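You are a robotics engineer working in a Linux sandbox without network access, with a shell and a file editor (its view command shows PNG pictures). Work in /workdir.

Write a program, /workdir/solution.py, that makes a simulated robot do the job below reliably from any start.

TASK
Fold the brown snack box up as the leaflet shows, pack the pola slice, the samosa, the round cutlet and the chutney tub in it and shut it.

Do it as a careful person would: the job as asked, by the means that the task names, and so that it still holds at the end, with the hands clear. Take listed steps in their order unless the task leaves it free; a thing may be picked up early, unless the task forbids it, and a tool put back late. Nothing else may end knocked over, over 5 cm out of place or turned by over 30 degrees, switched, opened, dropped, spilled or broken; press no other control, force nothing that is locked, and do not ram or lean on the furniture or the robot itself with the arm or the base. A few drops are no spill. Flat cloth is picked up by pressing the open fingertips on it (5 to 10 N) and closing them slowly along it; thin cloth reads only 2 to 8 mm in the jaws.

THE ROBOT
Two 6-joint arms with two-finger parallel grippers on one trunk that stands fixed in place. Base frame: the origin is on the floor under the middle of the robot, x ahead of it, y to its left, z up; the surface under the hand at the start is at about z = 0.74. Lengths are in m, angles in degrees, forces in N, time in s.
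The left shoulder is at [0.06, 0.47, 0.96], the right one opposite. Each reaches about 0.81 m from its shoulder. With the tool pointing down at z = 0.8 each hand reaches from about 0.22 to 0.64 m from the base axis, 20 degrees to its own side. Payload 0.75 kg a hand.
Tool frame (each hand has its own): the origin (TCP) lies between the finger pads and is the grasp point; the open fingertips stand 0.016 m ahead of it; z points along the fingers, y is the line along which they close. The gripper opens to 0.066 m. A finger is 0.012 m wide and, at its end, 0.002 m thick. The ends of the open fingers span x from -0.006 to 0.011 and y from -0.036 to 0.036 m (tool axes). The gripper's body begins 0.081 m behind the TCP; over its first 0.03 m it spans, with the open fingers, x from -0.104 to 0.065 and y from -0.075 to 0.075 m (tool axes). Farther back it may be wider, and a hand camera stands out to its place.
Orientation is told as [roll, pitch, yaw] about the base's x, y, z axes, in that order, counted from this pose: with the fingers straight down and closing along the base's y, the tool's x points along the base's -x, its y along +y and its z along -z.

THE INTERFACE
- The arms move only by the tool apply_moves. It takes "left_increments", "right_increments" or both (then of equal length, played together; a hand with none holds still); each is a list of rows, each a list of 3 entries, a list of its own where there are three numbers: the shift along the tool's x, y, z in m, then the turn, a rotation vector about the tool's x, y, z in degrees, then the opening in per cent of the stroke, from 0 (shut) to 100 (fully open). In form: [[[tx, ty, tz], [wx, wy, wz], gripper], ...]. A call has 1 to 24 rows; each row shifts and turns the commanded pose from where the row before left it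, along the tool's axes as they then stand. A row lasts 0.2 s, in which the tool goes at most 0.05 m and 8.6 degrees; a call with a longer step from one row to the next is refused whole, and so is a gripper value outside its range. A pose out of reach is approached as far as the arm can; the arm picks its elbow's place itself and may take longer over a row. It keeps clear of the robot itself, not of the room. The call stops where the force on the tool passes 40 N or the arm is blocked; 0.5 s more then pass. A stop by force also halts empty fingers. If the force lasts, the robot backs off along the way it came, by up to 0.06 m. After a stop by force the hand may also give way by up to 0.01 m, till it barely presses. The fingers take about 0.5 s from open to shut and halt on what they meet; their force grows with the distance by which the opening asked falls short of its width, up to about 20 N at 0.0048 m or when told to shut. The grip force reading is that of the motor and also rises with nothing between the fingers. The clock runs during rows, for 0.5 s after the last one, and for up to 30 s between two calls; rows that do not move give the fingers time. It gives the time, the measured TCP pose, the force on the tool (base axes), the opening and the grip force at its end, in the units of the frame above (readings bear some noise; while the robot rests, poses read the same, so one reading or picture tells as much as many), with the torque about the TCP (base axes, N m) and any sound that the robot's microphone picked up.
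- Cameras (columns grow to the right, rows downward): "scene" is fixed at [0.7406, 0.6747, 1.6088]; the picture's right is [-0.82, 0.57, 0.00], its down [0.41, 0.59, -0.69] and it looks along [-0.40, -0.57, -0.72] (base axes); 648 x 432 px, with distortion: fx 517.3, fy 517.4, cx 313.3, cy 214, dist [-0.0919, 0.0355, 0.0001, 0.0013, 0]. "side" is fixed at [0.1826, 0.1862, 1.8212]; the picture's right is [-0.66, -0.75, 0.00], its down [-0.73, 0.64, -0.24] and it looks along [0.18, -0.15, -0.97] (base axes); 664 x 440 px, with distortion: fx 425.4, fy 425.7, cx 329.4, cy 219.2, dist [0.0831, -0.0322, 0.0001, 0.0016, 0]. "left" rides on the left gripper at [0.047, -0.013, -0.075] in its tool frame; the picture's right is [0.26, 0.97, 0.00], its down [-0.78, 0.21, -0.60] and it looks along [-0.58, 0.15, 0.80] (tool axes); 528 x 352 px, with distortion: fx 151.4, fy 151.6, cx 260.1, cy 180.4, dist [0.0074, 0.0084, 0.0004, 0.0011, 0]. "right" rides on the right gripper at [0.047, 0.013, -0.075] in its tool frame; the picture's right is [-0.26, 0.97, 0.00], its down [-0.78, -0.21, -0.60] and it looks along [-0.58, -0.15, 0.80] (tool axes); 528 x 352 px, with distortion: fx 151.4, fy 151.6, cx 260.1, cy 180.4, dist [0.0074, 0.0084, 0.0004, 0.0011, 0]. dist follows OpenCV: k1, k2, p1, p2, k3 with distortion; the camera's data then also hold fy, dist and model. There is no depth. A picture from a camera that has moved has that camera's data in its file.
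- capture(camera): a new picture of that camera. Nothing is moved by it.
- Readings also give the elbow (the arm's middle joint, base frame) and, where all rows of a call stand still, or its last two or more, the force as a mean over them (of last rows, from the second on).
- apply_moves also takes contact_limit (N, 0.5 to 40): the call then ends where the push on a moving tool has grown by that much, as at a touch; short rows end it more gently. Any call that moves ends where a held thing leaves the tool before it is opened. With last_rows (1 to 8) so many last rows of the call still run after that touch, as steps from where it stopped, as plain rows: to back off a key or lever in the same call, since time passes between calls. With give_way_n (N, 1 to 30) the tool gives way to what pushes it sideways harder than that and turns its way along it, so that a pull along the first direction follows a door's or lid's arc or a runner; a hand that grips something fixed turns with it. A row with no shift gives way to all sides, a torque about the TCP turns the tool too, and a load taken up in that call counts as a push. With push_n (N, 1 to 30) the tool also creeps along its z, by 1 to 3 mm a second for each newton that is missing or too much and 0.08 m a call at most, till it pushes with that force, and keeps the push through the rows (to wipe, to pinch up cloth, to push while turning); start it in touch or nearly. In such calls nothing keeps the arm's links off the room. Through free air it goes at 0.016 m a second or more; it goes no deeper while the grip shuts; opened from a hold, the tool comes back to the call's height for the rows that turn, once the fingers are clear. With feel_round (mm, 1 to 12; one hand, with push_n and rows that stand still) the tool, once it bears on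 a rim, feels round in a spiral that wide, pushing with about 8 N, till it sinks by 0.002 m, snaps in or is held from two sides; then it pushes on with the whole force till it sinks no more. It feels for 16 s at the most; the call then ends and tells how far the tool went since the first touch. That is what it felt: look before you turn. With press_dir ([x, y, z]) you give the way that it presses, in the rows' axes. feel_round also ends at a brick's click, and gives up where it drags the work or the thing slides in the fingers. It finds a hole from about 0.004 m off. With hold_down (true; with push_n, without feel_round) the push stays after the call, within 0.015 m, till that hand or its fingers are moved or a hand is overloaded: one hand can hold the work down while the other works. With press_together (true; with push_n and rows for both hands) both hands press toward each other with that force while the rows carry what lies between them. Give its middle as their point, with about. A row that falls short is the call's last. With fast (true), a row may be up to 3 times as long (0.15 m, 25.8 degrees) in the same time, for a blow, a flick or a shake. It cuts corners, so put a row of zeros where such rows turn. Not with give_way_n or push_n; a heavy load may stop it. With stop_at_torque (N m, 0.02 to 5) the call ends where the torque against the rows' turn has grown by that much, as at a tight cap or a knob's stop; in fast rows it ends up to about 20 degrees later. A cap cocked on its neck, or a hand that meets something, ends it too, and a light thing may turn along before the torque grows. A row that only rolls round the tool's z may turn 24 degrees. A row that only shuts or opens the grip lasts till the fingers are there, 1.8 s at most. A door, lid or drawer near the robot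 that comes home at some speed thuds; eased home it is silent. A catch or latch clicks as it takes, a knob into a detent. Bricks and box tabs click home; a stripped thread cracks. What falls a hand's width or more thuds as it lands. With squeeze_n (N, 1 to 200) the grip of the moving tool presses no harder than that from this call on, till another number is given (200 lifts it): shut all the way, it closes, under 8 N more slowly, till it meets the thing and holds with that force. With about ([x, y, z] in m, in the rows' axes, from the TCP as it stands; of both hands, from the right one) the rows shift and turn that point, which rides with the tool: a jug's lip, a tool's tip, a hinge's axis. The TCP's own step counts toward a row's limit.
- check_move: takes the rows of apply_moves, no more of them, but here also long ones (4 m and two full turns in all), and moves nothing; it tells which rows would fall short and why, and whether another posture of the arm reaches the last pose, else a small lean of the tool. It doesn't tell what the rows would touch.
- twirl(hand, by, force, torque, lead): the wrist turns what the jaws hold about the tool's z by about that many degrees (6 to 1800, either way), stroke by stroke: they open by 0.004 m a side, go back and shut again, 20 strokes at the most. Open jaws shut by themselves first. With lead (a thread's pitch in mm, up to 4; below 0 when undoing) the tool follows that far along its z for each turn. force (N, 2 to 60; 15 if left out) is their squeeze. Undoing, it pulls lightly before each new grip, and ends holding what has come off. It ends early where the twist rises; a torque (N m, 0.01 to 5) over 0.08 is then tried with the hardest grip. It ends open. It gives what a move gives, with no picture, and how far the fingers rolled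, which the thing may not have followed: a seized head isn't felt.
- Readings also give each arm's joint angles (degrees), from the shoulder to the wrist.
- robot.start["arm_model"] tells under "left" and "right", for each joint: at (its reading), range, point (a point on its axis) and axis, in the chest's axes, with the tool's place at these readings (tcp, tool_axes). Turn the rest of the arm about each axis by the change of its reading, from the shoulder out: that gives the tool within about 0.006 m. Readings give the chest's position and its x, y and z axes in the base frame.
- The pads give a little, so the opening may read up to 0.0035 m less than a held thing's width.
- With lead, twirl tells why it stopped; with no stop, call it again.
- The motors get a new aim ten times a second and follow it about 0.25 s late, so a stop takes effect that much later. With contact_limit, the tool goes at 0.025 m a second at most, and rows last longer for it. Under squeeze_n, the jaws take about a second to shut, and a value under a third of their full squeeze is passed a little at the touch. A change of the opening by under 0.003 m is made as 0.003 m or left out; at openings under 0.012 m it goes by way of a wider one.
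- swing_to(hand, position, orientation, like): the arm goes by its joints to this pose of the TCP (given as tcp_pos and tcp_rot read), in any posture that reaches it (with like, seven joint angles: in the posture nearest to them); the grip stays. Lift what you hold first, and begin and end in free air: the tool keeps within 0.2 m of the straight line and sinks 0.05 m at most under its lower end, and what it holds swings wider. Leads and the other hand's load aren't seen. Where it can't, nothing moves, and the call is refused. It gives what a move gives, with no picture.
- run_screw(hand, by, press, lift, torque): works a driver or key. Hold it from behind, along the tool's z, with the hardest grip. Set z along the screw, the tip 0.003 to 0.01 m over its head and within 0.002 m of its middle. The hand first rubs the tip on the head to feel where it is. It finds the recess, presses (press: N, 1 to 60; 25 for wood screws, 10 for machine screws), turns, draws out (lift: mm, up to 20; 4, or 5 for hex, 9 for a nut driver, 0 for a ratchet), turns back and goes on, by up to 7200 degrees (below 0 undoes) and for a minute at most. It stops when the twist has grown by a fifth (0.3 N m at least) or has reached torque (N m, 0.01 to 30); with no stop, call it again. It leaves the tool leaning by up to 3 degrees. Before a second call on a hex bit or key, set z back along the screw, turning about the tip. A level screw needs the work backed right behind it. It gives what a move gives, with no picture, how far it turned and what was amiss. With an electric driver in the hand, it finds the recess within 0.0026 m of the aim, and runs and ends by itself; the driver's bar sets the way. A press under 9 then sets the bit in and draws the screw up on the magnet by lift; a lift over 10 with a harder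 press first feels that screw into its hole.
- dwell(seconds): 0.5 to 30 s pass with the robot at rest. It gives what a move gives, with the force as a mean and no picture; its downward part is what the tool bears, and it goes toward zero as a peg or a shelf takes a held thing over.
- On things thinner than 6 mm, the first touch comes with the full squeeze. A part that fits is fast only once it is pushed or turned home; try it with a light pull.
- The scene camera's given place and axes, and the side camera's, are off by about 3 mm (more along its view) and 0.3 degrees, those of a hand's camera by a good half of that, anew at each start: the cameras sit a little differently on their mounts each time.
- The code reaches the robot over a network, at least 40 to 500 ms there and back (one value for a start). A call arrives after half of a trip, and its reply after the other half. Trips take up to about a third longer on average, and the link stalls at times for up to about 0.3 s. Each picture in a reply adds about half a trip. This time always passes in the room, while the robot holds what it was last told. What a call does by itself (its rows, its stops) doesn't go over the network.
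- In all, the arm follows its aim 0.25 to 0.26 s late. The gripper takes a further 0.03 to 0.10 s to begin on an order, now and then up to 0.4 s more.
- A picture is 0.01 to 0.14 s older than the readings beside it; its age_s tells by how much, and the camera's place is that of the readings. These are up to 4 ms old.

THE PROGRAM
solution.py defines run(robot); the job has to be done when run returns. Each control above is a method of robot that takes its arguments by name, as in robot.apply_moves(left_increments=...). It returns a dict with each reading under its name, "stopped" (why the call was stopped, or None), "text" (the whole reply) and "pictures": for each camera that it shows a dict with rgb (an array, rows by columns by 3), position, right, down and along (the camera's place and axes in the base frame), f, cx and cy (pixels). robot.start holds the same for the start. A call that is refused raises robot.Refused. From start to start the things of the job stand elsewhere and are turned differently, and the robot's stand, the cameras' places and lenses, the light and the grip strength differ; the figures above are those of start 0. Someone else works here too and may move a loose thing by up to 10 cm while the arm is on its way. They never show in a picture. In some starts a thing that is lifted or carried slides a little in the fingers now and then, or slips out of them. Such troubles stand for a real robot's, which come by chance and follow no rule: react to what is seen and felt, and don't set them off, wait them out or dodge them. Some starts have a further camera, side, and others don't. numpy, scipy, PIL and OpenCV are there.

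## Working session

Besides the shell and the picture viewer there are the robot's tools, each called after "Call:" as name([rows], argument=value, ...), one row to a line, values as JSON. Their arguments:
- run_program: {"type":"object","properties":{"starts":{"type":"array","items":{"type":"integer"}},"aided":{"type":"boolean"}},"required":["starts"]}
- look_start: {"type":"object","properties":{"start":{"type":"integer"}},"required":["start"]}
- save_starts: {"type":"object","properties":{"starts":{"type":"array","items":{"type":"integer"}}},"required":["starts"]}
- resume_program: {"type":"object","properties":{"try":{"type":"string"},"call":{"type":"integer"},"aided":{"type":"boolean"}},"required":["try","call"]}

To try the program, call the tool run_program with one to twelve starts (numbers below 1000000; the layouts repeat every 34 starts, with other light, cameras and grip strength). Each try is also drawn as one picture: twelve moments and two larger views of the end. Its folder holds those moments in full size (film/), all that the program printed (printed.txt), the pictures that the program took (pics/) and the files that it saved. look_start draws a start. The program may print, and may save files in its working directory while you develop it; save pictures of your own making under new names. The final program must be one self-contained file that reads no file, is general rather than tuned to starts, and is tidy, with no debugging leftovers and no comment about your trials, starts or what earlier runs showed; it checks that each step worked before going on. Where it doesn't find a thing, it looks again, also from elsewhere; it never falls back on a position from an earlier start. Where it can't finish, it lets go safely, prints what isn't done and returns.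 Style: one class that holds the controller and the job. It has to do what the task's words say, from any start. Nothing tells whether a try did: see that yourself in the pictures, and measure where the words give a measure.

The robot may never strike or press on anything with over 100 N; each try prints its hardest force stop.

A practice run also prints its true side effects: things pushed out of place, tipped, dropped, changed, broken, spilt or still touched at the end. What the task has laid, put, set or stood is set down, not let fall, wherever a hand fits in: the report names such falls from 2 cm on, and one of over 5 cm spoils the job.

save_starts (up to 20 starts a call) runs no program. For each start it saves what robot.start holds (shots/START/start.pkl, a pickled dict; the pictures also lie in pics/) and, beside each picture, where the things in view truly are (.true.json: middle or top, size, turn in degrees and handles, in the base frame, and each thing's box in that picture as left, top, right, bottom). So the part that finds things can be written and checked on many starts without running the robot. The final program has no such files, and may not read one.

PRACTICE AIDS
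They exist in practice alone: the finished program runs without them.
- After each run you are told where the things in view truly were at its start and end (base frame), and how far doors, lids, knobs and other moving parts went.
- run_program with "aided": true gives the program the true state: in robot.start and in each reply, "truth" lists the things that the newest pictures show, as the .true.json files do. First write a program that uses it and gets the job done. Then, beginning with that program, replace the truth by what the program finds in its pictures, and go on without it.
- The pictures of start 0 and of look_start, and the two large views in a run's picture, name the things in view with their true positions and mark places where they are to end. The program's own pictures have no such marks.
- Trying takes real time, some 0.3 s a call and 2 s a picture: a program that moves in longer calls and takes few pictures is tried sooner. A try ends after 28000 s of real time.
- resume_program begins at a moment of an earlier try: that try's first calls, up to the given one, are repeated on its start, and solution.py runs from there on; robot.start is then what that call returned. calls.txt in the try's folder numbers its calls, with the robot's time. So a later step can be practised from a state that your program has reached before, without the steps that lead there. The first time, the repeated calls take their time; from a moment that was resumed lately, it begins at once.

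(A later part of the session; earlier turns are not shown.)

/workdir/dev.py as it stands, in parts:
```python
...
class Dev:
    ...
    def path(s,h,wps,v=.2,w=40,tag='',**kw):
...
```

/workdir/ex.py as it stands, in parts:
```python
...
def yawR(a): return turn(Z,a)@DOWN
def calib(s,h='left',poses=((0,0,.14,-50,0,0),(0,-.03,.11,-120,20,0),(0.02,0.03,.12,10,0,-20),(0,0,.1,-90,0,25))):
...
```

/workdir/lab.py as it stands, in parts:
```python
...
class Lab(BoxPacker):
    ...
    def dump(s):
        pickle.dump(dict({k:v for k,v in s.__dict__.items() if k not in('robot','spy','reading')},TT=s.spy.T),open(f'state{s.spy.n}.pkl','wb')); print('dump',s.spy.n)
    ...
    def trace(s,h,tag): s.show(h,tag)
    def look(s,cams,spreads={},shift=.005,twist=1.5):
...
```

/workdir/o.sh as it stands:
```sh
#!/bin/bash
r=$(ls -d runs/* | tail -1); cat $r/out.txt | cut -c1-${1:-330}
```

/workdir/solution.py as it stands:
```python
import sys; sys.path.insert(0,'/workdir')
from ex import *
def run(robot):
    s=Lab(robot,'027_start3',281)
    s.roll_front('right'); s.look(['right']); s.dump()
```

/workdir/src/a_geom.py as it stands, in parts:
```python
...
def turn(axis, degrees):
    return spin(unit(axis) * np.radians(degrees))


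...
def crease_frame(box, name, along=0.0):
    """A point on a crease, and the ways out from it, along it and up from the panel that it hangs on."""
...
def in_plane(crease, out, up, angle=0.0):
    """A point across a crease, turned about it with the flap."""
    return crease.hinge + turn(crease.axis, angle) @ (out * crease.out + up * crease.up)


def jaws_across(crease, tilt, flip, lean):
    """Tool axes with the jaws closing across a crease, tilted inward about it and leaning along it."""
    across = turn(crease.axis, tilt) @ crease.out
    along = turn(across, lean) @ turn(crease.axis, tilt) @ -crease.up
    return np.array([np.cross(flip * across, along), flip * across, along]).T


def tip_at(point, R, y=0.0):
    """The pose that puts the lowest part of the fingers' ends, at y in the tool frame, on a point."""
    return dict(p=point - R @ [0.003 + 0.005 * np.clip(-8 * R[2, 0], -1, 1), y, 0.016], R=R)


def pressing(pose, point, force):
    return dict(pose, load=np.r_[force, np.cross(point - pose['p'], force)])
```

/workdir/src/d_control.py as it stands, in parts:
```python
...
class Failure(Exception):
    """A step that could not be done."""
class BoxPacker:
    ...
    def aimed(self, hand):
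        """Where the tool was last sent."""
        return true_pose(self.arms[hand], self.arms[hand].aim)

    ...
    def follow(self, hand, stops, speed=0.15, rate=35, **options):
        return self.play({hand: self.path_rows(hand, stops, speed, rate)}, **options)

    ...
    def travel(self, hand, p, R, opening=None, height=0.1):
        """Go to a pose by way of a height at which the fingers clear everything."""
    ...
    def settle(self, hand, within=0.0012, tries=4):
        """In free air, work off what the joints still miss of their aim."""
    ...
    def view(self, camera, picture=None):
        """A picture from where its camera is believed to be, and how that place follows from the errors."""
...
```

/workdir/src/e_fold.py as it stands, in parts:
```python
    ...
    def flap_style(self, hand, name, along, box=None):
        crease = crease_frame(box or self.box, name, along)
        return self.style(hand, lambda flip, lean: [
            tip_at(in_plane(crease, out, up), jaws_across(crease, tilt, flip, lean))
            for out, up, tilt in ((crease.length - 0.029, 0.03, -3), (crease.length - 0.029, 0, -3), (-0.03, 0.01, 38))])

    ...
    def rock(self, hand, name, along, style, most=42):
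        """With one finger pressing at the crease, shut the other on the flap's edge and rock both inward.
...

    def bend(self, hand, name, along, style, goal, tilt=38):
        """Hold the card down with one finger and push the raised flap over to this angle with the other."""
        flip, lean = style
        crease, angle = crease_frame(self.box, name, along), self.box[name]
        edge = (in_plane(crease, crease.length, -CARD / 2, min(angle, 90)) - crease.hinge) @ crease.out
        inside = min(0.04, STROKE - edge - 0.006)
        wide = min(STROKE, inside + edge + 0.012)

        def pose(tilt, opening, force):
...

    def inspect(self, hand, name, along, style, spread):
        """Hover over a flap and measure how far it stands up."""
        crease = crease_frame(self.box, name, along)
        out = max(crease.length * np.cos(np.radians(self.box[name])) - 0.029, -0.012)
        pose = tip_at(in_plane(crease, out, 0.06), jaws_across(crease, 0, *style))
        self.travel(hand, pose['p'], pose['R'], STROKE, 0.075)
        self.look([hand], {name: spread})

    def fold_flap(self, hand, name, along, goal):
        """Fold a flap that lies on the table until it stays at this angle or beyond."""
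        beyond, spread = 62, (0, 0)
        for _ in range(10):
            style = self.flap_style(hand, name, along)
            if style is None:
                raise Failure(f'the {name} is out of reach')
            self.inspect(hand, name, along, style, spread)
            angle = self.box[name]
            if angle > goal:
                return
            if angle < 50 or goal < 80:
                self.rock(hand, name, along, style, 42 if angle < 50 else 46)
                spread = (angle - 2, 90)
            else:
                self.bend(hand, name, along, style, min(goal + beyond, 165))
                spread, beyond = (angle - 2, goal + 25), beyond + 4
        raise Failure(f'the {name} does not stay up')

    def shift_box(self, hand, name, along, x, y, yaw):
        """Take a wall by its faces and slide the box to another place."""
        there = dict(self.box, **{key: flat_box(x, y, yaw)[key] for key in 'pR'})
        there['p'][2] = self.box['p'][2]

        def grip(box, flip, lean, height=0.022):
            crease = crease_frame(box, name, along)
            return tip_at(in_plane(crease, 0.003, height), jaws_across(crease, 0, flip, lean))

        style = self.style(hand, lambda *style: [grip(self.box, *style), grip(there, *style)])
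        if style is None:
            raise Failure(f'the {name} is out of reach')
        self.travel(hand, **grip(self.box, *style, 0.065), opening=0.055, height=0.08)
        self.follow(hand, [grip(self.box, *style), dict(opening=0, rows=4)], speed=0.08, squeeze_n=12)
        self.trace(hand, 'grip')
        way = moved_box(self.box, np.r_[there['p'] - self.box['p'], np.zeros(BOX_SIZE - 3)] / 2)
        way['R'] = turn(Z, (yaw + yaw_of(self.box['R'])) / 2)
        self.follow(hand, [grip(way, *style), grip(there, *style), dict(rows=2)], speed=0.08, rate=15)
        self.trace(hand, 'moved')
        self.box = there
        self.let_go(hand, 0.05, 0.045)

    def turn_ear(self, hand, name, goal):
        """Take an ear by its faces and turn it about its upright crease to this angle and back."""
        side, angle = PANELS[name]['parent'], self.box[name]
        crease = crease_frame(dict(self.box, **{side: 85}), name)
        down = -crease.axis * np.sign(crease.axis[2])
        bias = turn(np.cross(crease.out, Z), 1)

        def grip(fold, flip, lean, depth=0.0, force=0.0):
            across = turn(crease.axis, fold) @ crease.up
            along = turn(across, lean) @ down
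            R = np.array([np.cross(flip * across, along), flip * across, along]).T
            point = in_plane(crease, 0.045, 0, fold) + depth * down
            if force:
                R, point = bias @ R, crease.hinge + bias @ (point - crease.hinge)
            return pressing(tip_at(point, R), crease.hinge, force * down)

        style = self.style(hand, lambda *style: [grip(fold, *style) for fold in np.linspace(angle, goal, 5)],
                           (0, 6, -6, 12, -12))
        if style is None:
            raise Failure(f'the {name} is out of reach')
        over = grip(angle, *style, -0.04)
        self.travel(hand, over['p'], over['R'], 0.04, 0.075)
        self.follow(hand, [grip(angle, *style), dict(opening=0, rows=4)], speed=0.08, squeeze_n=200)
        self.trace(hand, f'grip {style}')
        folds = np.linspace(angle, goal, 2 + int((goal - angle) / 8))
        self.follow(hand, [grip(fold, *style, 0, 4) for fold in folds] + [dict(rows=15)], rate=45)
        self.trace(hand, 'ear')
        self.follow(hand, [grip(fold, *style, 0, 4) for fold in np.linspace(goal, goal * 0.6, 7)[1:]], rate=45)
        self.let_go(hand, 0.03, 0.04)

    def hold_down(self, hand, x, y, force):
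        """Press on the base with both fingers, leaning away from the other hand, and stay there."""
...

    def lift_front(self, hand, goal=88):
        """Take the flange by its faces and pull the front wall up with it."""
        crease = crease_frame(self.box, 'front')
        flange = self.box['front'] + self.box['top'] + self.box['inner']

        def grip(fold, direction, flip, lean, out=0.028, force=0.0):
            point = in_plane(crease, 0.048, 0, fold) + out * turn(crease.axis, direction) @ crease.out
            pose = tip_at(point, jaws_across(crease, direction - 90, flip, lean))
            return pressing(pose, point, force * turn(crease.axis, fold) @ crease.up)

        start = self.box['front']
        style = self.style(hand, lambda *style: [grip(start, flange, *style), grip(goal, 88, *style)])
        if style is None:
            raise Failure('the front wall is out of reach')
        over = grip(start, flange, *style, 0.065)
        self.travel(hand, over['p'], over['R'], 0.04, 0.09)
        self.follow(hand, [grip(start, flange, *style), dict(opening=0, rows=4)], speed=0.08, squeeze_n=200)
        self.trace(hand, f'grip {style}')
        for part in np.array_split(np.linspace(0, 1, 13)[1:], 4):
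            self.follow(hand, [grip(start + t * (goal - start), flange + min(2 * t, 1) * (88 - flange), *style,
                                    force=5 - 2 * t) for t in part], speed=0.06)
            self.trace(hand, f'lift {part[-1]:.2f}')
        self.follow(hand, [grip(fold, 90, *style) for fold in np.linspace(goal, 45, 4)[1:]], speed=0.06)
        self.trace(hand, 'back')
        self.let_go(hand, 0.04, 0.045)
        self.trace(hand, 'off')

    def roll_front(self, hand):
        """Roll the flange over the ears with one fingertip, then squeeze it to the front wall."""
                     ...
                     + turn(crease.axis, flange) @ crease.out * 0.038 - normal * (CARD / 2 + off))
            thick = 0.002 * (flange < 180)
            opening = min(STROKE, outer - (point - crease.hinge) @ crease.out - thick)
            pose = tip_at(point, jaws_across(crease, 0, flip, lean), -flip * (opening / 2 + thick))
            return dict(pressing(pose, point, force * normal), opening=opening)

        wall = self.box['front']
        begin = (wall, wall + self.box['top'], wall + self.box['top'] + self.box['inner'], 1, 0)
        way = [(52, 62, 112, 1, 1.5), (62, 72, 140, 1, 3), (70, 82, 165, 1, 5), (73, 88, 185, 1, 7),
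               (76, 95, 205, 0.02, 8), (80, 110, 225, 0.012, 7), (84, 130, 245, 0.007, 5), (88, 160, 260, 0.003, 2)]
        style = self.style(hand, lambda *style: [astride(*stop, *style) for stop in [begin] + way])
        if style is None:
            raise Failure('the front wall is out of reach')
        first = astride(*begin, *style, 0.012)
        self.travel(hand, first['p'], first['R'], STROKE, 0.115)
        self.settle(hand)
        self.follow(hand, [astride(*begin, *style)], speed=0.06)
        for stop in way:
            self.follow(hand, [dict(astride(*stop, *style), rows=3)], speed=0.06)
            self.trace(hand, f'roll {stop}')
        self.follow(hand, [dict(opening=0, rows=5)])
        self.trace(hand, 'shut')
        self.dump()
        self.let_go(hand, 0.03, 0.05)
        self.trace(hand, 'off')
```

View /workdir/v/a.png

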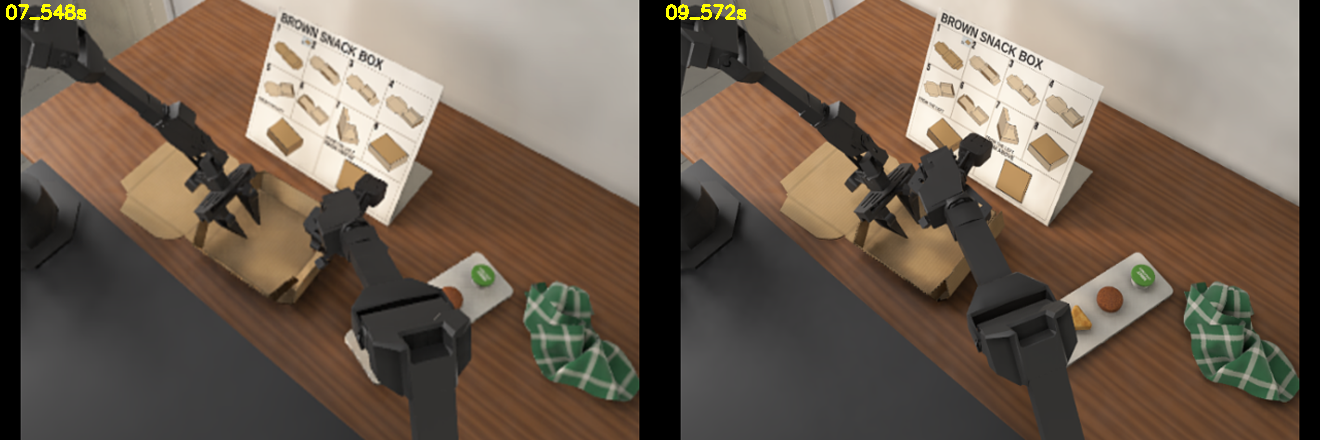

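```bash
cd /workdir; cut -c1-190 runs/014_start3/out.txt | tail -42; grep -n "face(" runs/014_start3/solution.py; grep -E "th1[2-9]|back|up l" runs/021_start3/out.txt | cut -c1-200;  grep -n "face(" runs/021_start3/solution.py
```

```text
 18 hover l [115.5  -3.4  25.5] e [-0.3 -0.4  0.3] [-0.3 -0.   0.1] F [ 0.8 -0.6  0.9] o 66.0 0.1 T[0.351, 0.113, 0.741] 0.0 0 
 19 fit6 79 0.68 d [5.  4.2] -0.2  cam [[-0.4, -0.3, -0.7]]
 22 hover l [116.6  -3.   21.6] e [ 0.8  0.1 -0.6] [-0.1  0.1  0.1] F [ 6.4 -5.  -2.9] o 66.0 0.1 T[0.351, 0.113, 0.741] 0.0 0 
 23 press l [117.3  -2.1  17.3] e [1.5 1.  0. ] [ 0.  -0.3 -0. ] F [-3.7  2.5  7.1] o 66.0 0.1 T[0.351, 0.113, 0.741] 0.0 0 
 24 close l [116.8  -2.1  17.3] e [1. 1. 0.] [ 0.1 -0.2 -0.1] F [-1.9  1.9  7.6] o 59.0 3.5 T[0.353, 0.113, 0.741] 0.0 0 
 25 press l [117.   -1.9  17.3] e [1.2 1.2 0. ] [ 0.1 -0.3 -0.1] F [-0.4  0.6 27. ] o 59.0 3.8 T[0.353, 0.113, 0.741] 0.0 0 
 26 shut l [116.9  -1.9  17.3] e [1.1 1.1 0.1] [ 0.2 -0.4 -0.1] F [ 0.8  0.6 28.4] o 58.6 16.0 T[0.353, 0.113, 0.741] 0.0 0 
dump 26
 27 th8 58.5 tq -0.61 l [115.   -1.7  20.8] e [1.4 1.3 0.1] [ 0.  -0.4 -0.1] F [ 4.4 -4.  16.6] o 58.3 15.3 T[0.353, 0.113, 0.741] 0.0 0 fs=8.3
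 28 th8 58.5 tq -0.64 l [115.   -1.8  20.9] e [1.4 1.3 0.2] [ 0.  -0.5 -0.1] F [ 4.6 -4.7 16.3] o 58.3 15.2 T[0.353, 0.113, 0.741] 0.0 0 fs=8.5
 29 th8 58.5 tq -0.65 l [115.   -1.8  20.9] e [1.4 1.3 0.2] [ 0.  -0.5 -0.1] F [ 4.8 -4.1 16.5] o 58.3 15.1 T[0.353, 0.113, 0.741] 0.0 0 fs=8.5
 30 th8 58.5 tq -0.61 l [114.9  -1.8  21. ] e [1.4 1.3 0.2] [ 0.  -0.6 -0.1] F [ 5.1 -4.1 16.8] o 58.3 14.7 T[0.353, 0.113, 0.741] 0.0 0 fs=8.5
 31 th8 58.5 tq -0.60 l [114.8  -1.7  21. ] e [1.3 1.4 0.2] [ 0.  -0.6 -0.1] F [ 5.4 -4.3 16.3] o 58.3 15.1 T[0.353, 0.113, 0.741] 0.0 0 fs=8.5
 32 th8 58.5 tq -0.63 l [114.8  -1.7  21. ] e [1.3 1.4 0.2] [ 0.  -0.6 -0.1] F [ 5.2 -3.3 16.8] o 58.2 14.6 T[0.353, 0.113, 0.741] 0.0 0 fs=8.5
 33 th8 58.5 tq -0.58 l [114.8  -1.7  21. ] e [1.3 1.4 0.2] [ 0.  -0.6 -0.1] F [ 4.3 -4.  17. ] o 58.2 15.2 T[0.353, 0.113, 0.741] 0.0 0 fs=8.5
 34 th8 58.5 tq -0.62 l [114.8  -1.7  21. ] e [1.3 1.4 0.2] [ 0.  -0.6 -0.1] F [ 5.  -4.5 15.8] o 58.2 14.9 T[0.353, 0.113, 0.741] 0.0 0 fs=8.5
 35 th8 58.5 tq -0.60 l [114.8  -1.7  21. ] e [1.3 1.4 0.2] [ 0.  -0.6 -0.1] F [ 5.3 -2.6 16.4] o 58.2 14.0 T[0.353, 0.113, 0.741] 0.0 0 fs=8.5
 36 th10 58.4 tq -0.67 l [114.5  -1.7  21.5] e [ 1.4  1.4 -0. ] [ 0.1 -0.2 -0.1] F [ 4.5 -3.6 16.3] o 58.1 14.3 T[0.353, 0.113, 0.741] 0.0 0 fs=10.1
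 37 th12 58.3 tq -0.63 l [113.7  -1.6  22.4] e [1.3 1.5 0.1] [-0.2 -0.5 -0.1] F [ 6.2 -4.4 14.9] o 58.0 13.9 T[0.353, 0.113, 0.741] 0.0 0 fs=12.5
 38 th14 58.2 tq -0.63 l [113.2  -1.4  23.1] e [1.3 1.6 0. ] [-0.4 -0.3  0. ] F [ 7.6 -5.1 14.9] o 57.8 13.3 T[0.353, 0.113, 0.741] 0.0 0 fs=14.0
 39 th16 58.1 tq -0.63 l [112.4  -0.9  23.9] e [1.2 2.1 0.1] [-0.3 -0.3  0.3] F [ 7.2 -5.  14.8] o 57.7 12.9 T[0.353, 0.113, 0.741] 0.0 0 fs=15.6
 40 th18 57.9 tq -0.32 l [101.   -1.9  20.9] e [-9.5  1.1 -3.6] [0.7 0.9 0. ] F [-4.8  1.1 19.8] o 25.9 1.1 T[0.356, 0.113, 0.741] 0.0 0 fs=0.6
 44 open l [108.4  -3.3  26.1] e [-2.2 -0.3  1.5] [-0.1 -0.1  0.3] F [ 0.2 -1.4 -1. ] o 66.0 0.0 T[0.364, 0.11, 0.741] 1.0 0 fs=0.6
 45 up l [98.4 -2.4 83.9] e [0.  0.6 0.6] [-0.3 -0.1  0.5] F [ 4.5 -4.2 -2.8] o 66.0 0.1 T[0.364, 0.11, 0.741] 1.0 0 fs=0.6
 46 dwell l [97.9 -2.2 84.2] e [-0.4  0.8  0.9] [-0.3  0.   0.4] F [ 4.6 -3.1 -1.8] o 66.0 0.1 T[0.364, 0.11, 0.741] 1.0 0 fs=0.6
138 th120 tq -0.10 l [77.1 -1.7 32.6] e [-1.4  1.3 -0. ] [-0.2  0.6  0.6] F [ 1.5 -2.6 -0.2] o 1.8 33.1 T[0.294, 0.125, 0.742] -4.0 0 front=0.5 fs=118.6
139 th120 tq -0.10 l [77.  -1.6 32.6] e [-1.5  1.4 -0.1] [-0.1  0.3  0.4] F [ 2.1 -2.4 -0.1] o 1.8 32.9 T[0.294, 0.125, 0.742] -4.0 0 front=0.5 fs=118.7
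142 back tq 0.04 l [102.3  -3.   36.7] e [-0.5 -0.  -0.3] [-0.   0.1 -0.4] F [-4.6  2.8  1.9] o 1.8 32.8 T[0.296, 0.126, 0.741] -5.0 0 fs=79.7
144 up l [110.6  -2.9  85.1] e [-0.8  0.1 -1.1] [ 0.1  0.4 -0. ] F [-0.4 -0.3 -2.8] o 39.8 0.1 T[0.296, 0.126, 0.742] -5.0 0 fs=72.1
151 th120 tq -0.12 l [76.8 -0.7 31. ] e [-1.7  2.3 -1.7] [-0.2  0.5  0.6] F [ 2.  -1.7  0.9] o 1.8 32.7 T[0.292, 0.128, 0.741] -5.0 0 fs=118.6
152 th130 tq -0.09 l [72.6  0.1 27.7] e [-0.8  3.1 -1.4] [-0.1  0.3  0.8] F [ 0.1 -0.7  7.1] o 1.8 32.5 T[0.293, 0.129, 0.741] -4.0 0 fs=129.0
153 th135 tq -0.06 l [70.3  0.2 25.8] e [-0.7  3.2 -1.1] [-0.1  0.3  0.9] F [-2.   1.6  8.9] o 1.8 33.1 T[0.293, 0.129, 0.741] -4.0 0 fs=134.0
154 th140 tq -0.25 l [69.  -0.1 24.1] e [ 0.1  2.9 -0.6] [-0.1  0.2  0.8] F [-2.   2.2 11. ] o 2.0 32.4 T[0.293, 0.129, 0.741] -4.0 0 fs=137.5 ffe=-2.4 fbe=-2.3
155 back tq 0.02 l [102.8  -2.9  36.2] e [ 0.1  0.1 -0.7] [ 0.1 -0.2 -0.4] F [-4.2  2.6  0.6] o 1.8 33.6 T[0.297, 0.13, 0.742] -6.0 0 fs=79.9 ffe=-1.1 fbe=-1.1
157 up l [111.6  -3.7  84.1] e [ 0.2 -0.7 -2.1] [ 0.1  0.2 -0.2] F [ 0.3 -0.3 -2.8] o 39.8 0.1 T[0.296, 0.13, 0.742] -6.0 0 fs=77.4 ffe=-1.1 fbe=-1.1
162 th130 tq 0.04 l [71.1 -2.4 32.4] e [ 1.   0.6 -0.5] [-0.2 -0.   0.4] F [ 2.  -1.3  8.5] o 1.8 33.1 T[0.296, 0.13, 0.741] -6.0 0 fs=129.9 ffe=-1.1 fbe=-1.0
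163 th140 tq -0.19 l [66.8 -2.4 28.2] e [1.7 0.6 0.3] [-0.3  0.2  0.5] F [ 2.2 -2.8  7.1] o 1.9 33.2 T[0.296, 0.131, 0.741] -6.0 0 fs=138.0 ffe=-2.8 fbe=-2.9
164 th143 tq -0.28 l [65.5 -2.1 27. ] e [1.8 0.9 0.9] [-0.2 -0.1  0.4] F [ 3.2 -2.5  8.7] o 2.0 33.3 T[0.296, 0.131, 0.741] -6.0 0 fs=140.0 ffe=-6.2 fbe=-6.2
166 back tq 0.07 l [101.5  -3.5  41.9] e [-0.5 -0.5 -0.3] [-0.1 -0.2 -0.1] F [-3.8  3.3  2.1] o 1.8 32.6 T[0.297, 0.133, 0.742] -7.0 0 back=-0.5 fs=82.8 ffe=-1.2 fbe=-1.1
168 up l [106.8  -1.6  84.9] e [-1.   1.4 -1.9] [ 0.1  0.2 -0.1] F [ 0.1 -0.3 -1.8] o 39.8 0.0 T[0.296, 0.133, 0.742] -7.0 0 fs=82.4 ffe=-1.2 fbe=-1.1
6:    face(s,'left','far side',0,1,.02,[90,105,120,120,-10,-20])
7:    face(s,'left','far side',0,1,.02,[90,105,120,130,135,140])
8:    face(s,'left','far side',0,1,.025,[130,140,143,-20]); s.dump()
```

```bash
cd /workdir; python3 - <<'E'
s=open('src/e_fold.py').read()
i=s.index("    def bend(self"); j=s.index("    def inspect(")
s=s[:i]+'''    def sweep(self, hand, name, along, goal):
        """Push a raised flap over to this angle with one fingertip, while the other hand holds the box."""
        crease, angle = crease_frame(self.box, name, along), self.box[name]
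        reach, opening = crease.length - 0.012, 0.05

        def pose(fold, flip, lean, off=0.0, force=0.0):
            point = in_plane(crease, reach if fold > 90 else crease.length, -CARD / 2, fold) + off * crease.out
            point[2] = min(point[2], crease.hinge[2] + reach)
            return pressing(tip_at(point, jaws_across(crease, 0, flip, lean), flip * opening / 2), point,
                            force * turn(crease.axis, fold) @ crease.up)

        style = self.style(hand, lambda *style: [pose(min(angle, 90), *style, 0.012), pose(goal, *style)])
        if style is None:
            raise Failure(f'the {name} is out of reach')
        first = pose(min(angle, 90), *style, 0.012)
        self.travel(hand, first['p'], first['R'], opening, 0.085)
        self.settle(hand)
        folds = np.linspace(95, goal, 9)
        self.follow(hand, [pose(fold, *style, 0, 3) for fold in folds] + [dict(rows=15)], speed=0.06)
        self.trace(hand, f'sweep {goal}')
        self.follow(hand, [pose(fold, *style) for fold in folds[-3::-2]] + [first, dict(p=first['p'] + 0.03 * Z)],
                    speed=0.08)
        self.trace(hand, 'off')

'''+s[j:]
i=s.index("    def fold_flap("); j=s.index("    def shift_box(")
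s=s[:i]+'''    def fold_flap(self, hand, name, along, goal):
        """Rock a flap that lies on the table until it stays at this angle or beyond."""
        spread = (0, 0)
        for _ in range(10):
            style = self.flap_style(hand, name, along)
            if style is None:
                raise Failure(f'the {name} is out of reach')
            self.inspect(hand, name, along, style, spread)
            angle = self.box[name]
            if angle > goal:
                return
            self.rock(hand, name, along, style, 42)
            spread = (angle - 2, 90)
        raise Failure(f'the {name} does not stay up')

'''+s[j:]
s=s.replace("crease = crease_frame(dict(self.box, **{side: 85}), name)","crease = crease_frame(dict(self.box, **{side: 87}), name)")
s=s.replace("""    def lift_front(self""","""    def lift_off(self, hand):
        p, R = self.aimed(hand)
        self.follow(hand, [dict(load=np.zeros(6), rows=2), dict(p=p - 0.03 * R[:, 2]), dict(p=p - 0.09 * R[:, 2])],
                    speed=0.1)

    def lift_front(self""")
open('src/e_fold.py','w').write(s)
E
cat > solution.py <<'E'
import sys; sys.path.insert(0,'/workdir')
from ex import *
def run(robot):
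    s=Lab(robot,'023_start3',151)
    s.travel('left',np.array([.33,.42,.98]),yawR(0))
    calib(s,'right',((0,-.16,.15,30,20,0),(0,-.2,.12,100,20,0),(0.02,-.2,.13,-20,10,-20),(0,-.2,.12,60,15,20)))
    s.look(['right'])
    s.hold_down('right',0,-.135,25); s.dump()
    for n,a in (('near side',-.02),('far side',.02)):
        s.inspect('left',n,a,s.flap_style('left',n,a),(0,0))
        s.sweep('left',n,a,146); s.look(['left'],{n:(60,110)})
    s.dump()
E
python3 -c "
from lab import *
print(PANELS['near side']['axis'],PANELS['far side']['axis'])"
```

```text
[ 0.  1. -0.] [ 0. -1.  0.]
```

```bash
cd /workdir; sed -i "s/(('near side',-.02),('far side',.02))/(('near side',.02),('far side',-.02))/" solution.py
```

```text
(no output)
```

Call:
resume_program(try="023_start3", call=151, aided=true)

```text
start 3: the program ran to its end; ended at 342 s after 32 calls; force stops 0; side effects: snack box front is still touched; picture: runs/029_start3/film.png
truly, at the start (base frame, m): brown snack box middle [0.351, 0.113, 0.741], turned 0.0 degrees; pola slice middle [0.344, -0.199, 0.761], turned 71.0 degrees; brown snack box inside top [0.351, 0.115, 0.743], turned 0.0 degrees; samosa middle [0.422, -0.225, 0.759], turned 71.0 degrees; round cutlet middle [0.502, -0.253, 0.759], turned -109.0 degrees; chutney tub middle [0.58, -0.28, 0.761], turned 71.0 degrees; brown snack box front wall middle [0.35, -0.012, 0.741], turned to -0.0 degrees (shut 90.0, open 0.0); brown snack box wall top middle [0.35, -0.04, 0.741], turned to -0.0 degrees (shut 90.0, open 0.0); brown snack box left side middle [0.23, 0.114, 0.741], turned to 0.0 degrees (shut 90.0, open 0.0); brown snack box right side middle [0.471, 0.113, 0.741], turned to 0.0 degrees (shut 90.0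, open 0.0); brown snack box inner wall middle [0.35, -0.067, 0.741], turned to 0.0 degrees (shut 90.0, open 0.0); brown snack box left front ear middle [0.23, -0.013, 0.741], turned to -0.0 degrees (shut 90.0, open 0.0); brown snack box right front ear middle [0.471, -0.015, 0.741], turned to -0.0 degrees (shut 90.0, open 0.0); brown snack box back wall middle [0.351, 0.239, 0.741], turned to -0.0 degrees (shut 90.0, open 0.0); small white board middle [0.462, -0.239, 0.745], turned 71.0 degrees; brown snack box left back ear middle [0.231, 0.239, 0.741], turned to 0.0 degrees (shut 90.0, open 0.0)
truly, at the end (base frame, m): brown snack box middle [0.394, 0.202, 0.741], turned -1.0 degrees; pola slice middle [0.344, -0.199, 0.761], turned 71.0 degrees; brown snack box inside top [0.394, 0.203, 0.743], turned -1.0 degrees; samosa middle [0.422, -0.225, 0.759], turned 71.0 degrees; round cutlet middle [0.502, -0.253, 0.759], turned -109.0 degrees; chutney tub middle [0.58, -0.28, 0.761], turned 71.0 degrees; brown snack box wall top middle [0.39, 0.049, 0.741], turned to 0.7 degrees (shut 90.0, open 0.0); brown snack box front wall middle [0.391, 0.076, 0.741], turned to -0.1 degrees (shut 90.0, open 0.0); brown snack box inner wall middle [0.39, 0.022, 0.742], turned to -0.0 degrees (shut 90.0, open 0.0); brown snack box right side middle [0.495, 0.199, 0.765], turned to 78.4 degrees (shut 90.0, open 0.0); brown snack box left front ear middle [0.291, 0.076, 0.765], turned to -0.1 degrees (shut 90.0, open 0.0); brown snack box right front ear middle [0.493, 0.072, 0.765], turned to -1.3 degrees (shut 90.0, open 0.0); brown snack box right back ear middle [0.498, 0.325, 0.765], turned to -1.3 degrees (shut 90.0, open 0.0); brown snack box back wall middle [0.396,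 0.327, 0.742], turned to 0.0 degrees (shut 90.0, open 0.0); brown snack box left side middle [0.294, 0.204, 0.765], turned to 81.6 degrees (shut 90.0, open 0.0); snack box leaflet middle [0.667, 0.153, 0.873], turned -89.0 degrees
truly, parts that move: brown snack box front wall turns from 90 (shut) to 0 (open) degrees: -0 at the start, -0.1 to 0.2 on the way, -0.1 at the end; brown snack box wall top turns from 90 (shut) to 0 (open) degrees: -0 at the start, -0 to 0.7 on the way, 0.7 at the end; brown snack box left side turns from 90 (shut) to 0 (open) degrees: 0 at the start, 0 to 142.1 on the way, 81.6 at the end; brown snack box right side turns from 90 (shut) to 0 (open) degrees: 0 at the start, 0 to 135.7 on the way, 78.4 at the end; brown snack box inner wall turns from 90 (shut) to 0 (open) degrees: 0 at the start, 0 to 0 on the way, -0 at the end; brown snack box left front ear turns from 90 (shut) to 0 (open) degrees: -0 at the start, -12.6 to 0.2 on the way, -0.1 at the end; brown snack box right front ear turns from 90 (shut) to 0 (open) degrees: -0 at the start, -1.7 to -0 on the way, -1.3 at the end; brown snack box back wall turns from 90 (shut) to 0 (open) degrees: -0 at the start, -0 to -0 on the way, 0 at the end
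```

```bash
cd /workdir; ./o.sh 200
```

```text
155 fit17 136 0.84 d [3.8 3. ] 0.2 ns=71/69 fs=70/68
155 fit18 135 0.83 d [4.1 3. ] 0.2 ns=70/69 fs=71/68
155 cal r 5,-154,147 e 1,-4,-2 F -5,-7,0 o 66.0 0 T[0.394, 0.202] -1 ns=69.1 fs=68.5
157 fit19 141 0.90 d [4.4 3. ] 0.2 ns=70/69 fs=70/68
157 cal r -1,-199,117 e -1,2,-3 F 4,6,-2 o 66.0 0 T[0.394, 0.202] -1 ns=69.1 fs=68.5
159 fit20 110 0.74 d [4.4 3.1] 0.2 ns=70/69 fs=70/68
159 cal r 21,-201,128 e 1,-2,-2 F -4,-5,0 o 66.0 0 T[0.394, 0.202] -1 ns=69.1 fs=68.5
161 fit21 114 0.91 d [4.4 3.4] 0.2 ns=70/69 fs=71/68
161 cal r -2,-199,120 e -2,1,0 F -7,-7,-1 o 66.0 0 T[0.394, 0.202] -1 ns=69.1 fs=68.5
err [ 0.0033  0.0068 -0.0133 -0.0036 -0.0389  0.025   0.0002  0.0004 -0.001  -0.0016  0.0036  0.0012  0.0006  0.0009  0.0004 -0.0007 -0.0003  0.0001]
162 fit22 114 0.91 d [4.5 3.4] 0.1 ns=70/69 fs=71/68
165 hold r 1,-141,17 e 1,1,-1 F 2,5,21 o 40.0 0 T[0.394, 0.202] -1 ns=69.1 fs=68.5
dump 165
167 fit23 81 0.74 d [4.1 2.5] -0.0 ns=71/69 fs=68/68
170 sweep 146 l -43,16,40 e 0,-1,2 F -7,4,9 o 50.8 3 T[0.394, 0.202] -1 ns=142.1 fs=68.5 nfe=-12.6 nbe=-12.9
171 off l -98,14,83 e 3,-3,0 F -1,1,-2 o 50.0 0 T[0.394, 0.202] -1 ns=81.6 fs=68.5
172 fit24 71 0.66 d [5.3 2.3] -0.1 ns=82/82 fs=68/68
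   scan near side 81.0 22.0 8.0 true 81.6
174 fit25 74 0.64 d [5.5 1.9] -0.4 ns=81/82 fs=71/68
181 sweep 146 l 46,17,42 e 3,0,3 F 6,0,3 o 50.5 2 T[0.394, 0.202] -1 ns=81.6 fs=135.7 ffe=-1.7 fbe=-1.8
182 off l 101,18,82 e 0,1,-1 F 0,0,-3 o 50.0 0 T[0.394, 0.202] -1 ns=81.6 fs=78.4
183 fit26 58 0.86 d [6.5 2.9] -0.8 ns=81/82 fs=82/78 ffe=-1/-1 fbe=-1/-1
   scan far side 81.0 28.0 4.0 true 78.4
dump 183
```

```bash
cd /workdir; python3 - <<'E'
s=open('src/e_fold.py').read()
s=s.replace("""        way = [(52, 62, 112, 1, 1.5), (62, 72, 140, 1, 3), (70, 82, 165, 1, 5), (73, 88, 185, 1, 7),
               (76, 95, 205, 0.02, 8), (80, 110, 225, 0.012, 7), (84, 130, 245, 0.007, 5), (88, 160, 260, 0.003, 2)]""",
"""        way = [(52, 62, 112, 1, 1), (62, 72, 140, 1, 1.5), (70, 82, 165, 1, 2), (73, 88, 185, 1, 3),
               (76, 95, 205, 0.02, 3), (80, 110, 225, 0.012, 4), (84, 130, 245, 0.007, 4), (88, 160, 260, 0.003, 2)]""")
s=s.replace("""        self.trace(hand, 'shut')
        self.dump()
""","""        self.trace(hand, 'shut')
        self.dump()
""")
open('src/e_fold.py','w').write(s)
E
cat > solution.py <<'E'
import sys; sys.path.insert(0,'/workdir')
from ex import *
def run(robot):
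    s=Lab(robot,'029_start3',183)
    for n,a in (('far side',-.02),('near side',.02)):
        s.sweep('left',n,a,157); s.look(['left'],{n:(60,110)})
    s.lift_off('right'); s.travel('right',np.array([.3,-.3,.95]),yawR(0)); s.dump()
    for n in ('near back ear','far back ear','near front ear','far front ear'):
        s.turn_ear('left',n,135); s.look(['left'],{n:(30,110)})
    s.dump()
    for i in range(5):
        st=s.flap_style('left','top',0); s.inspect('left','top',0,st,(0,0))
        ang=s.box['top']+s.box['inner']
        if ang>50: break
        b=s.box; s.box=dict(b,top=ang,inner=0); s.rock('left','top',0,st); s.box=b
    s.dump()
    s.shift_box('left','near side',.0,.385,.12,0); s.look(['left']); s.dump()
    s.hold_down('left',0,.04,25); s.travel('right',s.at(0,-.2,.14),yawR(0)); s.look(['right']); s.dump()
    s.lift_front('right'); s.look(['right']); s.dump()
    s.roll_front('right'); s.look(['right']); s.dump()
E
```

```text
(no output)
```

Call:
resume_program(try="029_start3", call=183, aided=true)

```text
start 3: the program ran to its end; ended at 649 s after 144 calls; force stops 0; side effects: snack box is still touched; picture: runs/030_start3/film.png
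truly, at the start (base frame, m): brown snack box middle [0.351, 0.113, 0.741], turned 0.0 degrees; pola slice middle [0.344, -0.199, 0.761], turned 71.0 degrees; brown snack box inside top [0.351, 0.115, 0.743], turned 0.0 degrees; samosa middle [0.422, -0.225, 0.759], turned 71.0 degrees; round cutlet middle [0.502, -0.253, 0.759], turned -109.0 degrees; chutney tub middle [0.58, -0.28, 0.761], turned 71.0 degrees; brown snack box front wall middle [0.35, -0.012, 0.741], turned to -0.0 degrees (shut 90.0, open 0.0); brown snack box wall top middle [0.35, -0.04, 0.741], turned to -0.0 degrees (shut 90.0, open 0.0); brown snack box left side middle [0.23, 0.114, 0.741], turned to 0.0 degrees (shut 90.0, open 0.0); brown snack box right side middle [0.471, 0.113, 0.741], turned to 0.0 degrees (shut 90.0, open 0.0); brown snack box inner wall middle [0.35, -0.067, 0.741], turned to 0.0 degrees (shut 90.0, open 0.0); brown snack box left front ear middle [0.23, -0.013, 0.741], turned to -0.0 degrees (shut 90.0, open 0.0); brown snack box right front ear middle [0.471, -0.015, 0.741], turned to -0.0 degrees (shut 90.0, open 0.0); brown snack box back wall middle [0.351, 0.239, 0.741], turned to -0.0 degrees (shut 90.0, open 0.0); small white board middle [0.462, -0.239, 0.745], turned 71.0 degrees; brown snack box left back ear middle [0.231, 0.239, 0.741], turned to 0.0 degrees (shut 90.0, open 0.0)
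truly, at the end (base frame, m): brown snack box middle [0.377, 0.117, 0.741], turned 0.0 degrees; pola slice middle [0.344, -0.199, 0.761], turned 71.0 degrees; brown snack box inside top [0.377, 0.119, 0.743], turned 0.0 degrees; samosa middle [0.422, -0.225, 0.759], turned 71.0 degrees; round cutlet middle [0.502, -0.253, 0.759], turned -109.0 degrees; chutney tub middle [0.58, -0.28, 0.761], turned 71.0 degrees; brown snack box inner wall middle [0.377, 0.001, 0.799], turned to 75.3 degrees (shut 90.0, open 0.0); brown snack box wall top middle [0.378, -0.016, 0.782], turned to 16.7 degrees (shut 90.0, open 0.0); brown snack box front wall middle [0.377, 0.0, 0.76], turned to 50.8 degrees (shut 90.0, open 0.0); brown snack box back wall middle [0.377, 0.243, 0.741], turned to 0.2 degrees (shut 90.0, open 0.0); brown snack box left front ear middle [0.309, 0.016, 0.767], turned to 84.7 degrees (shut 90.0, open 0.0); brown snack box left back ear middle [0.305, 0.222, 0.767], turned to 75.3 degrees (shut 90.0, open 0.0); brown snack box right front ear middle [0.449, 0.014, 0.769], turned to 81.1 degrees (shut 90.0, open 0.0); brown snack box right back ear middle [0.451, 0.222, 0.769], turned to 76.3 degrees (shut 90.0, open 0.0); brown snack box left side middle [0.28, 0.117, 0.766], turned to 86.9 degrees (shut 90.0, open 0.0); brown snack box right side middle [0.477, 0.117, 0.765], turned to 82.3 degrees (shut 90.0, open 0.0)
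truly, parts that move: brown snack box front wall turns from 90 (shut) to 0 (open) degrees: -0 at the start, -0.6 to 90.6 on the way, 50.8 at the end; brown snack box wall top turns from 90 (shut) to 0 (open) degrees: -0 at the start, -0 to 34.6 on the way, 16.7 at the end; brown snack box left side turns from 90 (shut) to 0 (open) degrees: 0 at the start, 0 to 149.1 on the way, 86.9 at the end; brown snack box right side turns from 90 (shut) to 0 (open) degrees: 0 at the start, 0 to 139.9 on the way, 82.3 at the end; brown snack box inner wall turns from 90 (shut) to 0 (open) degrees: 0 at the start, -0.1 to 133.8 on the way, 75.3 at the end; brown snack box left front ear turns from 90 (shut) to 0 (open) degrees: -0 at the start, -29.6 to 133.5 on the way, 84.7 at the end; brown snack box right front ear turns from 90 (shut) to 0 (open) degrees: -0 at the start, -7.9 to 135.6 on the way, 81.1 at the end; brown snack box back wall turns from 90 (shut) to 0 (open) degrees: -0 at the start, -0.7 to 0.2 on the way, 0.2 at the end
```

```bash
cd /workdir; ./o.sh 200 | grep -v -E " (touch|pinch|rock|back l)"
```

```text
189 sweep 157 l 45,16,38 e 6,-1,6 F 1,1,11 o 50.3 1 T[0.394, 0.202] -1 ns=81.6 fs=139.9 ffe=-7.9 fbe=-8.2
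190 off l 93,17,82 e 1,0,-1 F -1,-1,-1 o 50.0 0 T[0.394, 0.202] -1 ns=81.6 fs=82.1
191 fit27 57 0.85 d [6.7 2.9] -0.9 ns=82/82 fs=85/82
   scan far side 84.0 26.0 13.0 true 82.1
196 sweep 157 l -42,18,37 e -2,1,4 F -9,6,18 o 51.2 4 T[0.394, 0.201] -1 ns=149.1 fs=82.1 nfe=-29.6 nbe=-30.0
197 off l -91,16,84 e 1,-1,1 F 0,0,-3 o 50.0 0 T[0.394, 0.201] -1 ns=86.8 fs=82.1 nfe=-10.8 nbe=-11.1
198 fit28 84 0.75 d [4.4 2.8] -0.1 ns=88/87 nfe=-11/-11 nbe=-11/-11 fs=81/82
   scan near side 87.0 23.0 14.0 true 86.8
dump 200
203 grip (-1, 0) l -109,148,39 e -1,3,-2 F 1,-1,3 o 1.8 34 T[0.393, 0.201] -1 ns=86.7 fs=82.1 nfe=-10.8 nbe=-11.4
205 ear l -62,65,40 e 2,1,-2 F 3,-2,1 o 2.0 32 T[0.39, 0.204] -2 ns=88.7 fs=82.0 nfe=-10.8 nbe=134.0
209 fit29 125 0.83 d [4.9 1.1] 0.4 ns=87/87 nfe=-11/-11 nbe=77/76 fs=82/82
   scan near back ear 78.0 6.0 4.0 true 76.3
211 grip (-1, 0) l 100,141,41 e 1,1,0 F 0,1,2 o 1.8 33 T[0.39, 0.202] -2 ns=86.9 fs=86.8 nfe=-10.8 nbe=76.2
213 ear l 68,68,41 e 0,0,-1 F -4,2,5 o 2.0 33 T[0.391, 0.203] -2 ns=86.9 fs=89.1 nfe=-10.8 nbe=76.2 fbe=135.6
217 fit30 66 0.86 d [3.5 1.9] -0.6 ns=87/87 nfe=-11/-11 nbe=76/76 fs=84/82 fbe=79/77
   scan far back ear 78.0 8.0 4.0 true 77.2
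219 grip (1, 0) l -105,-144,39 e 3,1,-1 F -1,1,4 o 1.8 33 T[0.392, 0.203] -1 ns=86.9 fs=82.2 nfe=-10.7 nbe=76.2 fbe=77.2
221 ear l -63,-61,42 e 1,2,-1 F 2,-3,0 o 1.9 33 T[0.391, 0.21] -1 ns=88.7 fs=82.2 nfe=133.5 nbe=76.2 fbe=77.1
225 fit31 102 0.62 d [4.  1.5] -0.0 ns=87/87 nfe=70/76 nbe=74/76 fs=82/82 fbe=77/77
   scan near front ear 75.0 6.0 4.0 true 76.0
   off near front ear 70.32589158868859 76.0
227 grip (1, 6) l 101,-143,42 e 2,0,1 F 0,0,4 o 1.8 33 T[0.394, 0.209] 0 ns=87.2 fs=86.7 nfe=75.9 nbe=76.2 fbe=77.1
229 ear l 66,-66,42 e -1,0,0 F 0,-1,2 o 2.0 33 T[0.393, 0.211] 0 ns=87.2 fs=89.6 nfe=75.9 ffe=135.6 nbe=76.2 fbe=77.1
233 fit32 79 0.69 d [3.8 1.1] -0.2 ns=87/87 nfe=76/76 nbe=76/76 fs=85/82 ffe=75/77 fbe=77/77
   scan far front ear 75.0 5.0 4.0 true 77.1
dump 233
235 fit33 95 0.78 d [3.8 1.2] -0.3 ns=89/87 nfe=76/76 nbe=76/76 fs=83/82 ffe=76/77 fbe=77/77
245 off 45 l 3,-141,45 e 0,1,-1 F 3,-3,-2 o 66.0 0 T[0.396, 0.223] -2 inner=15.9 ns=87.1 fs=82.4 nfe=75.7 ffe=76.9 nbe=75.9 fbe=76.8
247 fit34 83 0.75 d [3.6 1.3] 0.2 inner=16/16 ns=88/87 nfe=75/76 nbe=76/76 fs=84/82 ffe=76/77 fbe=77/77
258 off 60 l 4,-138,46 e 1,1,3 F 2,-3,-2 o 66.0 0 T[0.397, 0.24] -3 inner=26.7 ns=87.1 fs=82.3 nfe=75.5 ffe=76.6 nbe=75.7 fbe=76.7
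   reseed
260 fit35 85 0.81 d [3.6 2. ] -0.1 inner=26/27 ns=89/87 nfe=75/76 nbe=76/76 fs=84/82 ffe=77/77 fbe=77/77
270 off 71 l 4,-131,38 e 1,4,-2 F 3,-2,-3 o 58.1 0 T[0.398, 0.261] -4 inner=39.2 ns=87.0 fs=82.3 nfe=75.2 ffe=76.4 nbe=75.5 fbe=76.4
   reseed
272 fit36 81 0.76 d [4.5 2.1] -0.2 inner=40/39 ns=89/87 nfe=74/75 nbe=75/76 fs=81/82 ffe=76/76 fbe=76/76
286 off 130 l 2,-156,38 e -1,-3,0 F 0,0,-3 o 33.4 0 T[0.397, 0.264] -5 top=6.7 inner=60.9 ns=87.0 fs=82.2 nfe=75.2 ffe=76.3 nbe=75.4 fbe=76.4
288 fit37 75 0.72 d [2.8 1.4] 0.8 top=7/7 inner=61/61 ns=88/87 nfe=75/75 nbe=75/75 fs=84/82 ffe=73/76 fbe=76/76
dump 288
290 grip l -102,-1,38 e -2,2,-1 F 0,1,1 o 2.2 14 T[0.39, 0.265] -5 top=7.2 inner=60.8 ns=90.1 fs=82.1 nfe=75.2 ffe=76.3 nbe=75.4 fbe=76.3
291 moved l -104,-158,39 e -1,-2,0 F -2,3,1 o 2.2 14 T[0.377, 0.117] 0 top=7.2 inner=60.6 ns=89.1 fs=82.1 nfe=75.2 ffe=76.3 nbe=75.4 fbe=76.3
294 fit38 97 0.70 d [4.5 3.9] -0.2 top=7/7 inner=61/61 ns=88/87 nfe=75/75 nbe=75/75 fs=84/82 ffe=76/76 fbe=76/76
dump 294
297 hold l -1,47,18 e -1,1,1 F -3,1,26 o 40.4 0 T[0.377, 0.117] 0 top=7.2 inner=60.6 ns=87.2 fs=82.1 nfe=75.2 ffe=76.3 nbe=75.4 fbe=76.3
299 fit39 39 0.71 d [5.7 4.1] 1.1 top=7/7 inner=61/61 ns=88/87 nfe=75/75 nbe=75/75 fs=82/82 ffe=76/76 fbe=76/76
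dump 299
301 grip (-1, 0) r 4,-170,39 e 1,-4,-4 F -3,-8,3 o 2.0 33 T[0.377, 0.117] 0 top=8.4 inner=63.1 ns=87.2 fs=82.1 nfe=75.1 ffe=76.3 nbe=75.4 fbe=76.3
302 lift 0.25 r 4,-160,61 e 1,-5,-2 F -6,-10,-1 o 1.9 33 T[0.377, 0.117] 0 front=22.0 top=8.2 inner=50.2 ns=86.5 fs=82.1 nfe=75.2 ffe=76.3 nbe=75.4 fbe=76.3
303 lift 0.50 r 4,-142,79 e 1,-4,0 F -4,-11,-2 o 1.9 33 T[0.377, 0.117] 0 front=43.9 top=7.8 inner=38.1 ns=82.0 fs=80.9 nfe=78.5 ffe=77.5 nbe=75.4 fbe=76.3
304 lift 0.75 r 4,-127,90 e 1,-4,0 F -6,-13,0 o 1.9 33 T[0.377, 0.117] 0 front=63.6 top=5.3 inner=21.2 ns=80.3 fs=78.1 nfe=83.4 ffe=82.3 nbe=75.4 fbe=76.3
305 lift 1.00 r 5,-108,95 e 2,-3,2 F -4,-11,1 o 1.9 33 T[0.377, 0.117] 0 front=84.4 top=4.9 ns=80.3 fs=78.0 nfe=88.4 ffe=88.1 nbe=75.4 fbe=76.3
306 back r 4,-137,82 e 1,-1,3 F 3,4,3 o 1.9 33 T[0.377, 0.117] 0 front=49.2 top=7.8 inner=34.3 ns=80.3 fs=78.0 nfe=79.0 ffe=77.3 nbe=75.4 fbe=76.3
308 off r 5,-136,122 e 2,-1,-2 F 0,0,-3 o 39.8 0 T[0.377, 0.117] 0 front=40.0 top=7.8 inner=34.8 ns=80.3 fs=78.0 nfe=75.9 ffe=77.1 nbe=75.4 fbe=76.3
309 fit40 70 0.72 d [4.7 3.8] 0.8 front=41/40 top=7/8 inner=35/35 ns=80/80 nfe=76/76 nbe=75/75 fs=77/78 ffe=73/77 fbe=76/76
dump 309
316 roll (52, 62, 112, 1, 1) r 4,-159,98 e 1,-3,1 F -4,-6,1 o 65.8 0 T[0.377, 0.117] 0 front=50.8 top=9.9 inner=48.8 ns=79.1 fs=77.7 nfe=78.6 ffe=77.5 nbe=75.4 fbe=76.3
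317 roll (62, 72, 140, 1, 1.5) r 4,-136,93 e 1,-3,2 F -4,-8,0 o 65.8 0 T[0.377, 0.117] 0 front=59.2 top=12.6 inner=64.6 ns=79.1 fs=77.1 nfe=81.4 ffe=80.3 nbe=75.3 fbe=76.3
318 roll (70, 82, 165, 1, 2) r 4,-120,81 e 1,-3,1 F -4,-8,2 o 65.8 0 T[0.377, 0.117] 0 front=65.8 top=15.3 inner=80.1 ns=79.1 fs=77.1 nfe=83.4 ffe=82.6 nbe=75.3 fbe=76.3
319 roll (73, 88, 185, 1, 3) r 3,-111,75 e 0,0,7 F -4,-6,7 o 65.9 1 T[0.377, 0.117] 0 front=74.4 top=16.0 inner=82.8 ns=79.1 fs=77.4 nfe=85.7 ffe=93.1 nbe=75.3 fbe=76.3
320 roll (76, 95, 205, 0.02, 3) r 4,-95,67 e 1,5,11 F -4,-4,9 o 44.2 0 T[0.377, 0.117] 0 front=79.2 top=16.6 inner=90.5 ns=83.0 fs=83.3 nfe=96.9 ffe=99.6 nbe=75.3 fbe=76.3
321 roll (80, 110, 225, 0.012, 4) r 3,-95,50 e 0,2,5 F -4,-4,7 o 34.6 1 T[0.377, 0.117] 0 front=84.9 top=18.5 inner=114.7 ns=88.4 fs=88.4 nfe=89.2 ffe=89.2 nbe=75.3 fbe=76.3
322 roll (84, 130, 245, 0.007, 4) r 3,-96,42 e 0,1,6 F 1,4,6 o 23.9 1 T[0.377, 0.117] 0 front=90.0 top=18.7 inner=133.5 ns=89.1 fs=89.1 nfe=89.6 ffe=89.6 nbe=75.3 fbe=76.3
323 roll (88, 160, 260, 0.003, 2) r 3,-95,41 e 0,2,11 F -2,1,10 o 17.3 10 T[0.377, 0.117] 0 front=90.5 top=23.3 inner=133.8 ns=89.3 fs=89.3 nfe=89.9 ffe=89.9 nbe=75.3 fbe=76.3
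324 shut r 3,-97,41 e 0,0,10 F -3,-3,13 o 13.2 29 T[0.377, 0.117] 0 front=90.6 top=34.6 inner=130.5 ns=89.6 fs=89.6 nfe=90.0 ffe=90.0 nbe=75.3 fbe=76.3
dump 324
326 off r 0,-96,80 e -3,1,-1 F 0,0,-1 o 29.8 0 T[0.377, 0.117] 0 front=63.8 top=17.6 inner=83.1 ns=87.5 fs=82.7 nfe=86.9 ffe=84.5 nbe=75.3 fbe=76.3
327 fit41 76 0.82 d [4.2 3.5] 1.0 front=53/52 top=17/17 inner=75/77 ns=87/87 nfe=85/85 nbe=75/75 fs=85/82 ffe=81/82 fbe=74/76
dump 327
```

```bash
cd /workdir; python3 - <<'E'
s=open('src/e_fold.py').read()
s=s.replace("""(76, 95, 205, 0.02, 3), (80, 110, 225, 0.012, 4), (84, 130, 245, 0.007, 4), (88, 160, 260, 0.003, 2)]""",
"""(76, 95, 205, 0.02, 3), (82, 102, 225, 0.012, 4)]""")
s=s.replace("""        self.follow(hand, [dict(opening=0, rows=5)])
        self.trace(hand, 'shut')
        self.dump()
""","""
        def between(inner, outer, up, force=0.0):
            point = in_plane(crease, (inner + outer) / 2, up)
            return dict(pressing(tip_at(point, jaws_across(crease, 0, *style)), point, -force * Z), opening=outer - inner)

        for stop in ((-0.027, 0.006, 0.018, 4), (-0.027, 0.004, 0.008, 2), (-0.02, 0.002, 0.008, 2),
                     (-0.013, 0.002, 0.007, 4), (-0.008, 0.002, 0.005, 6)):
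            self.follow(hand, [dict(between(*stop), rows=3)], speed=0.04)
            self.trace(hand, f'roll {stop}')
        self.follow(hand, [dict(between(-0.008, 0.002, 0.003, 12), opening=0, rows=6)])
        self.trace(hand, 'shut')
        self.dump()
        self.view(hand); self.view('scene')
""")
open('src/e_fold.py','w').write(s)
E
cat > solution.py <<'E'
import sys; sys.path.insert(0,'/workdir')
from ex import *
def run(robot):
    s=Lab(robot,'030_start3',309)
    s.roll_front('right'); s.look(['right']); s.dump()
E
```

```text
(no output)
```

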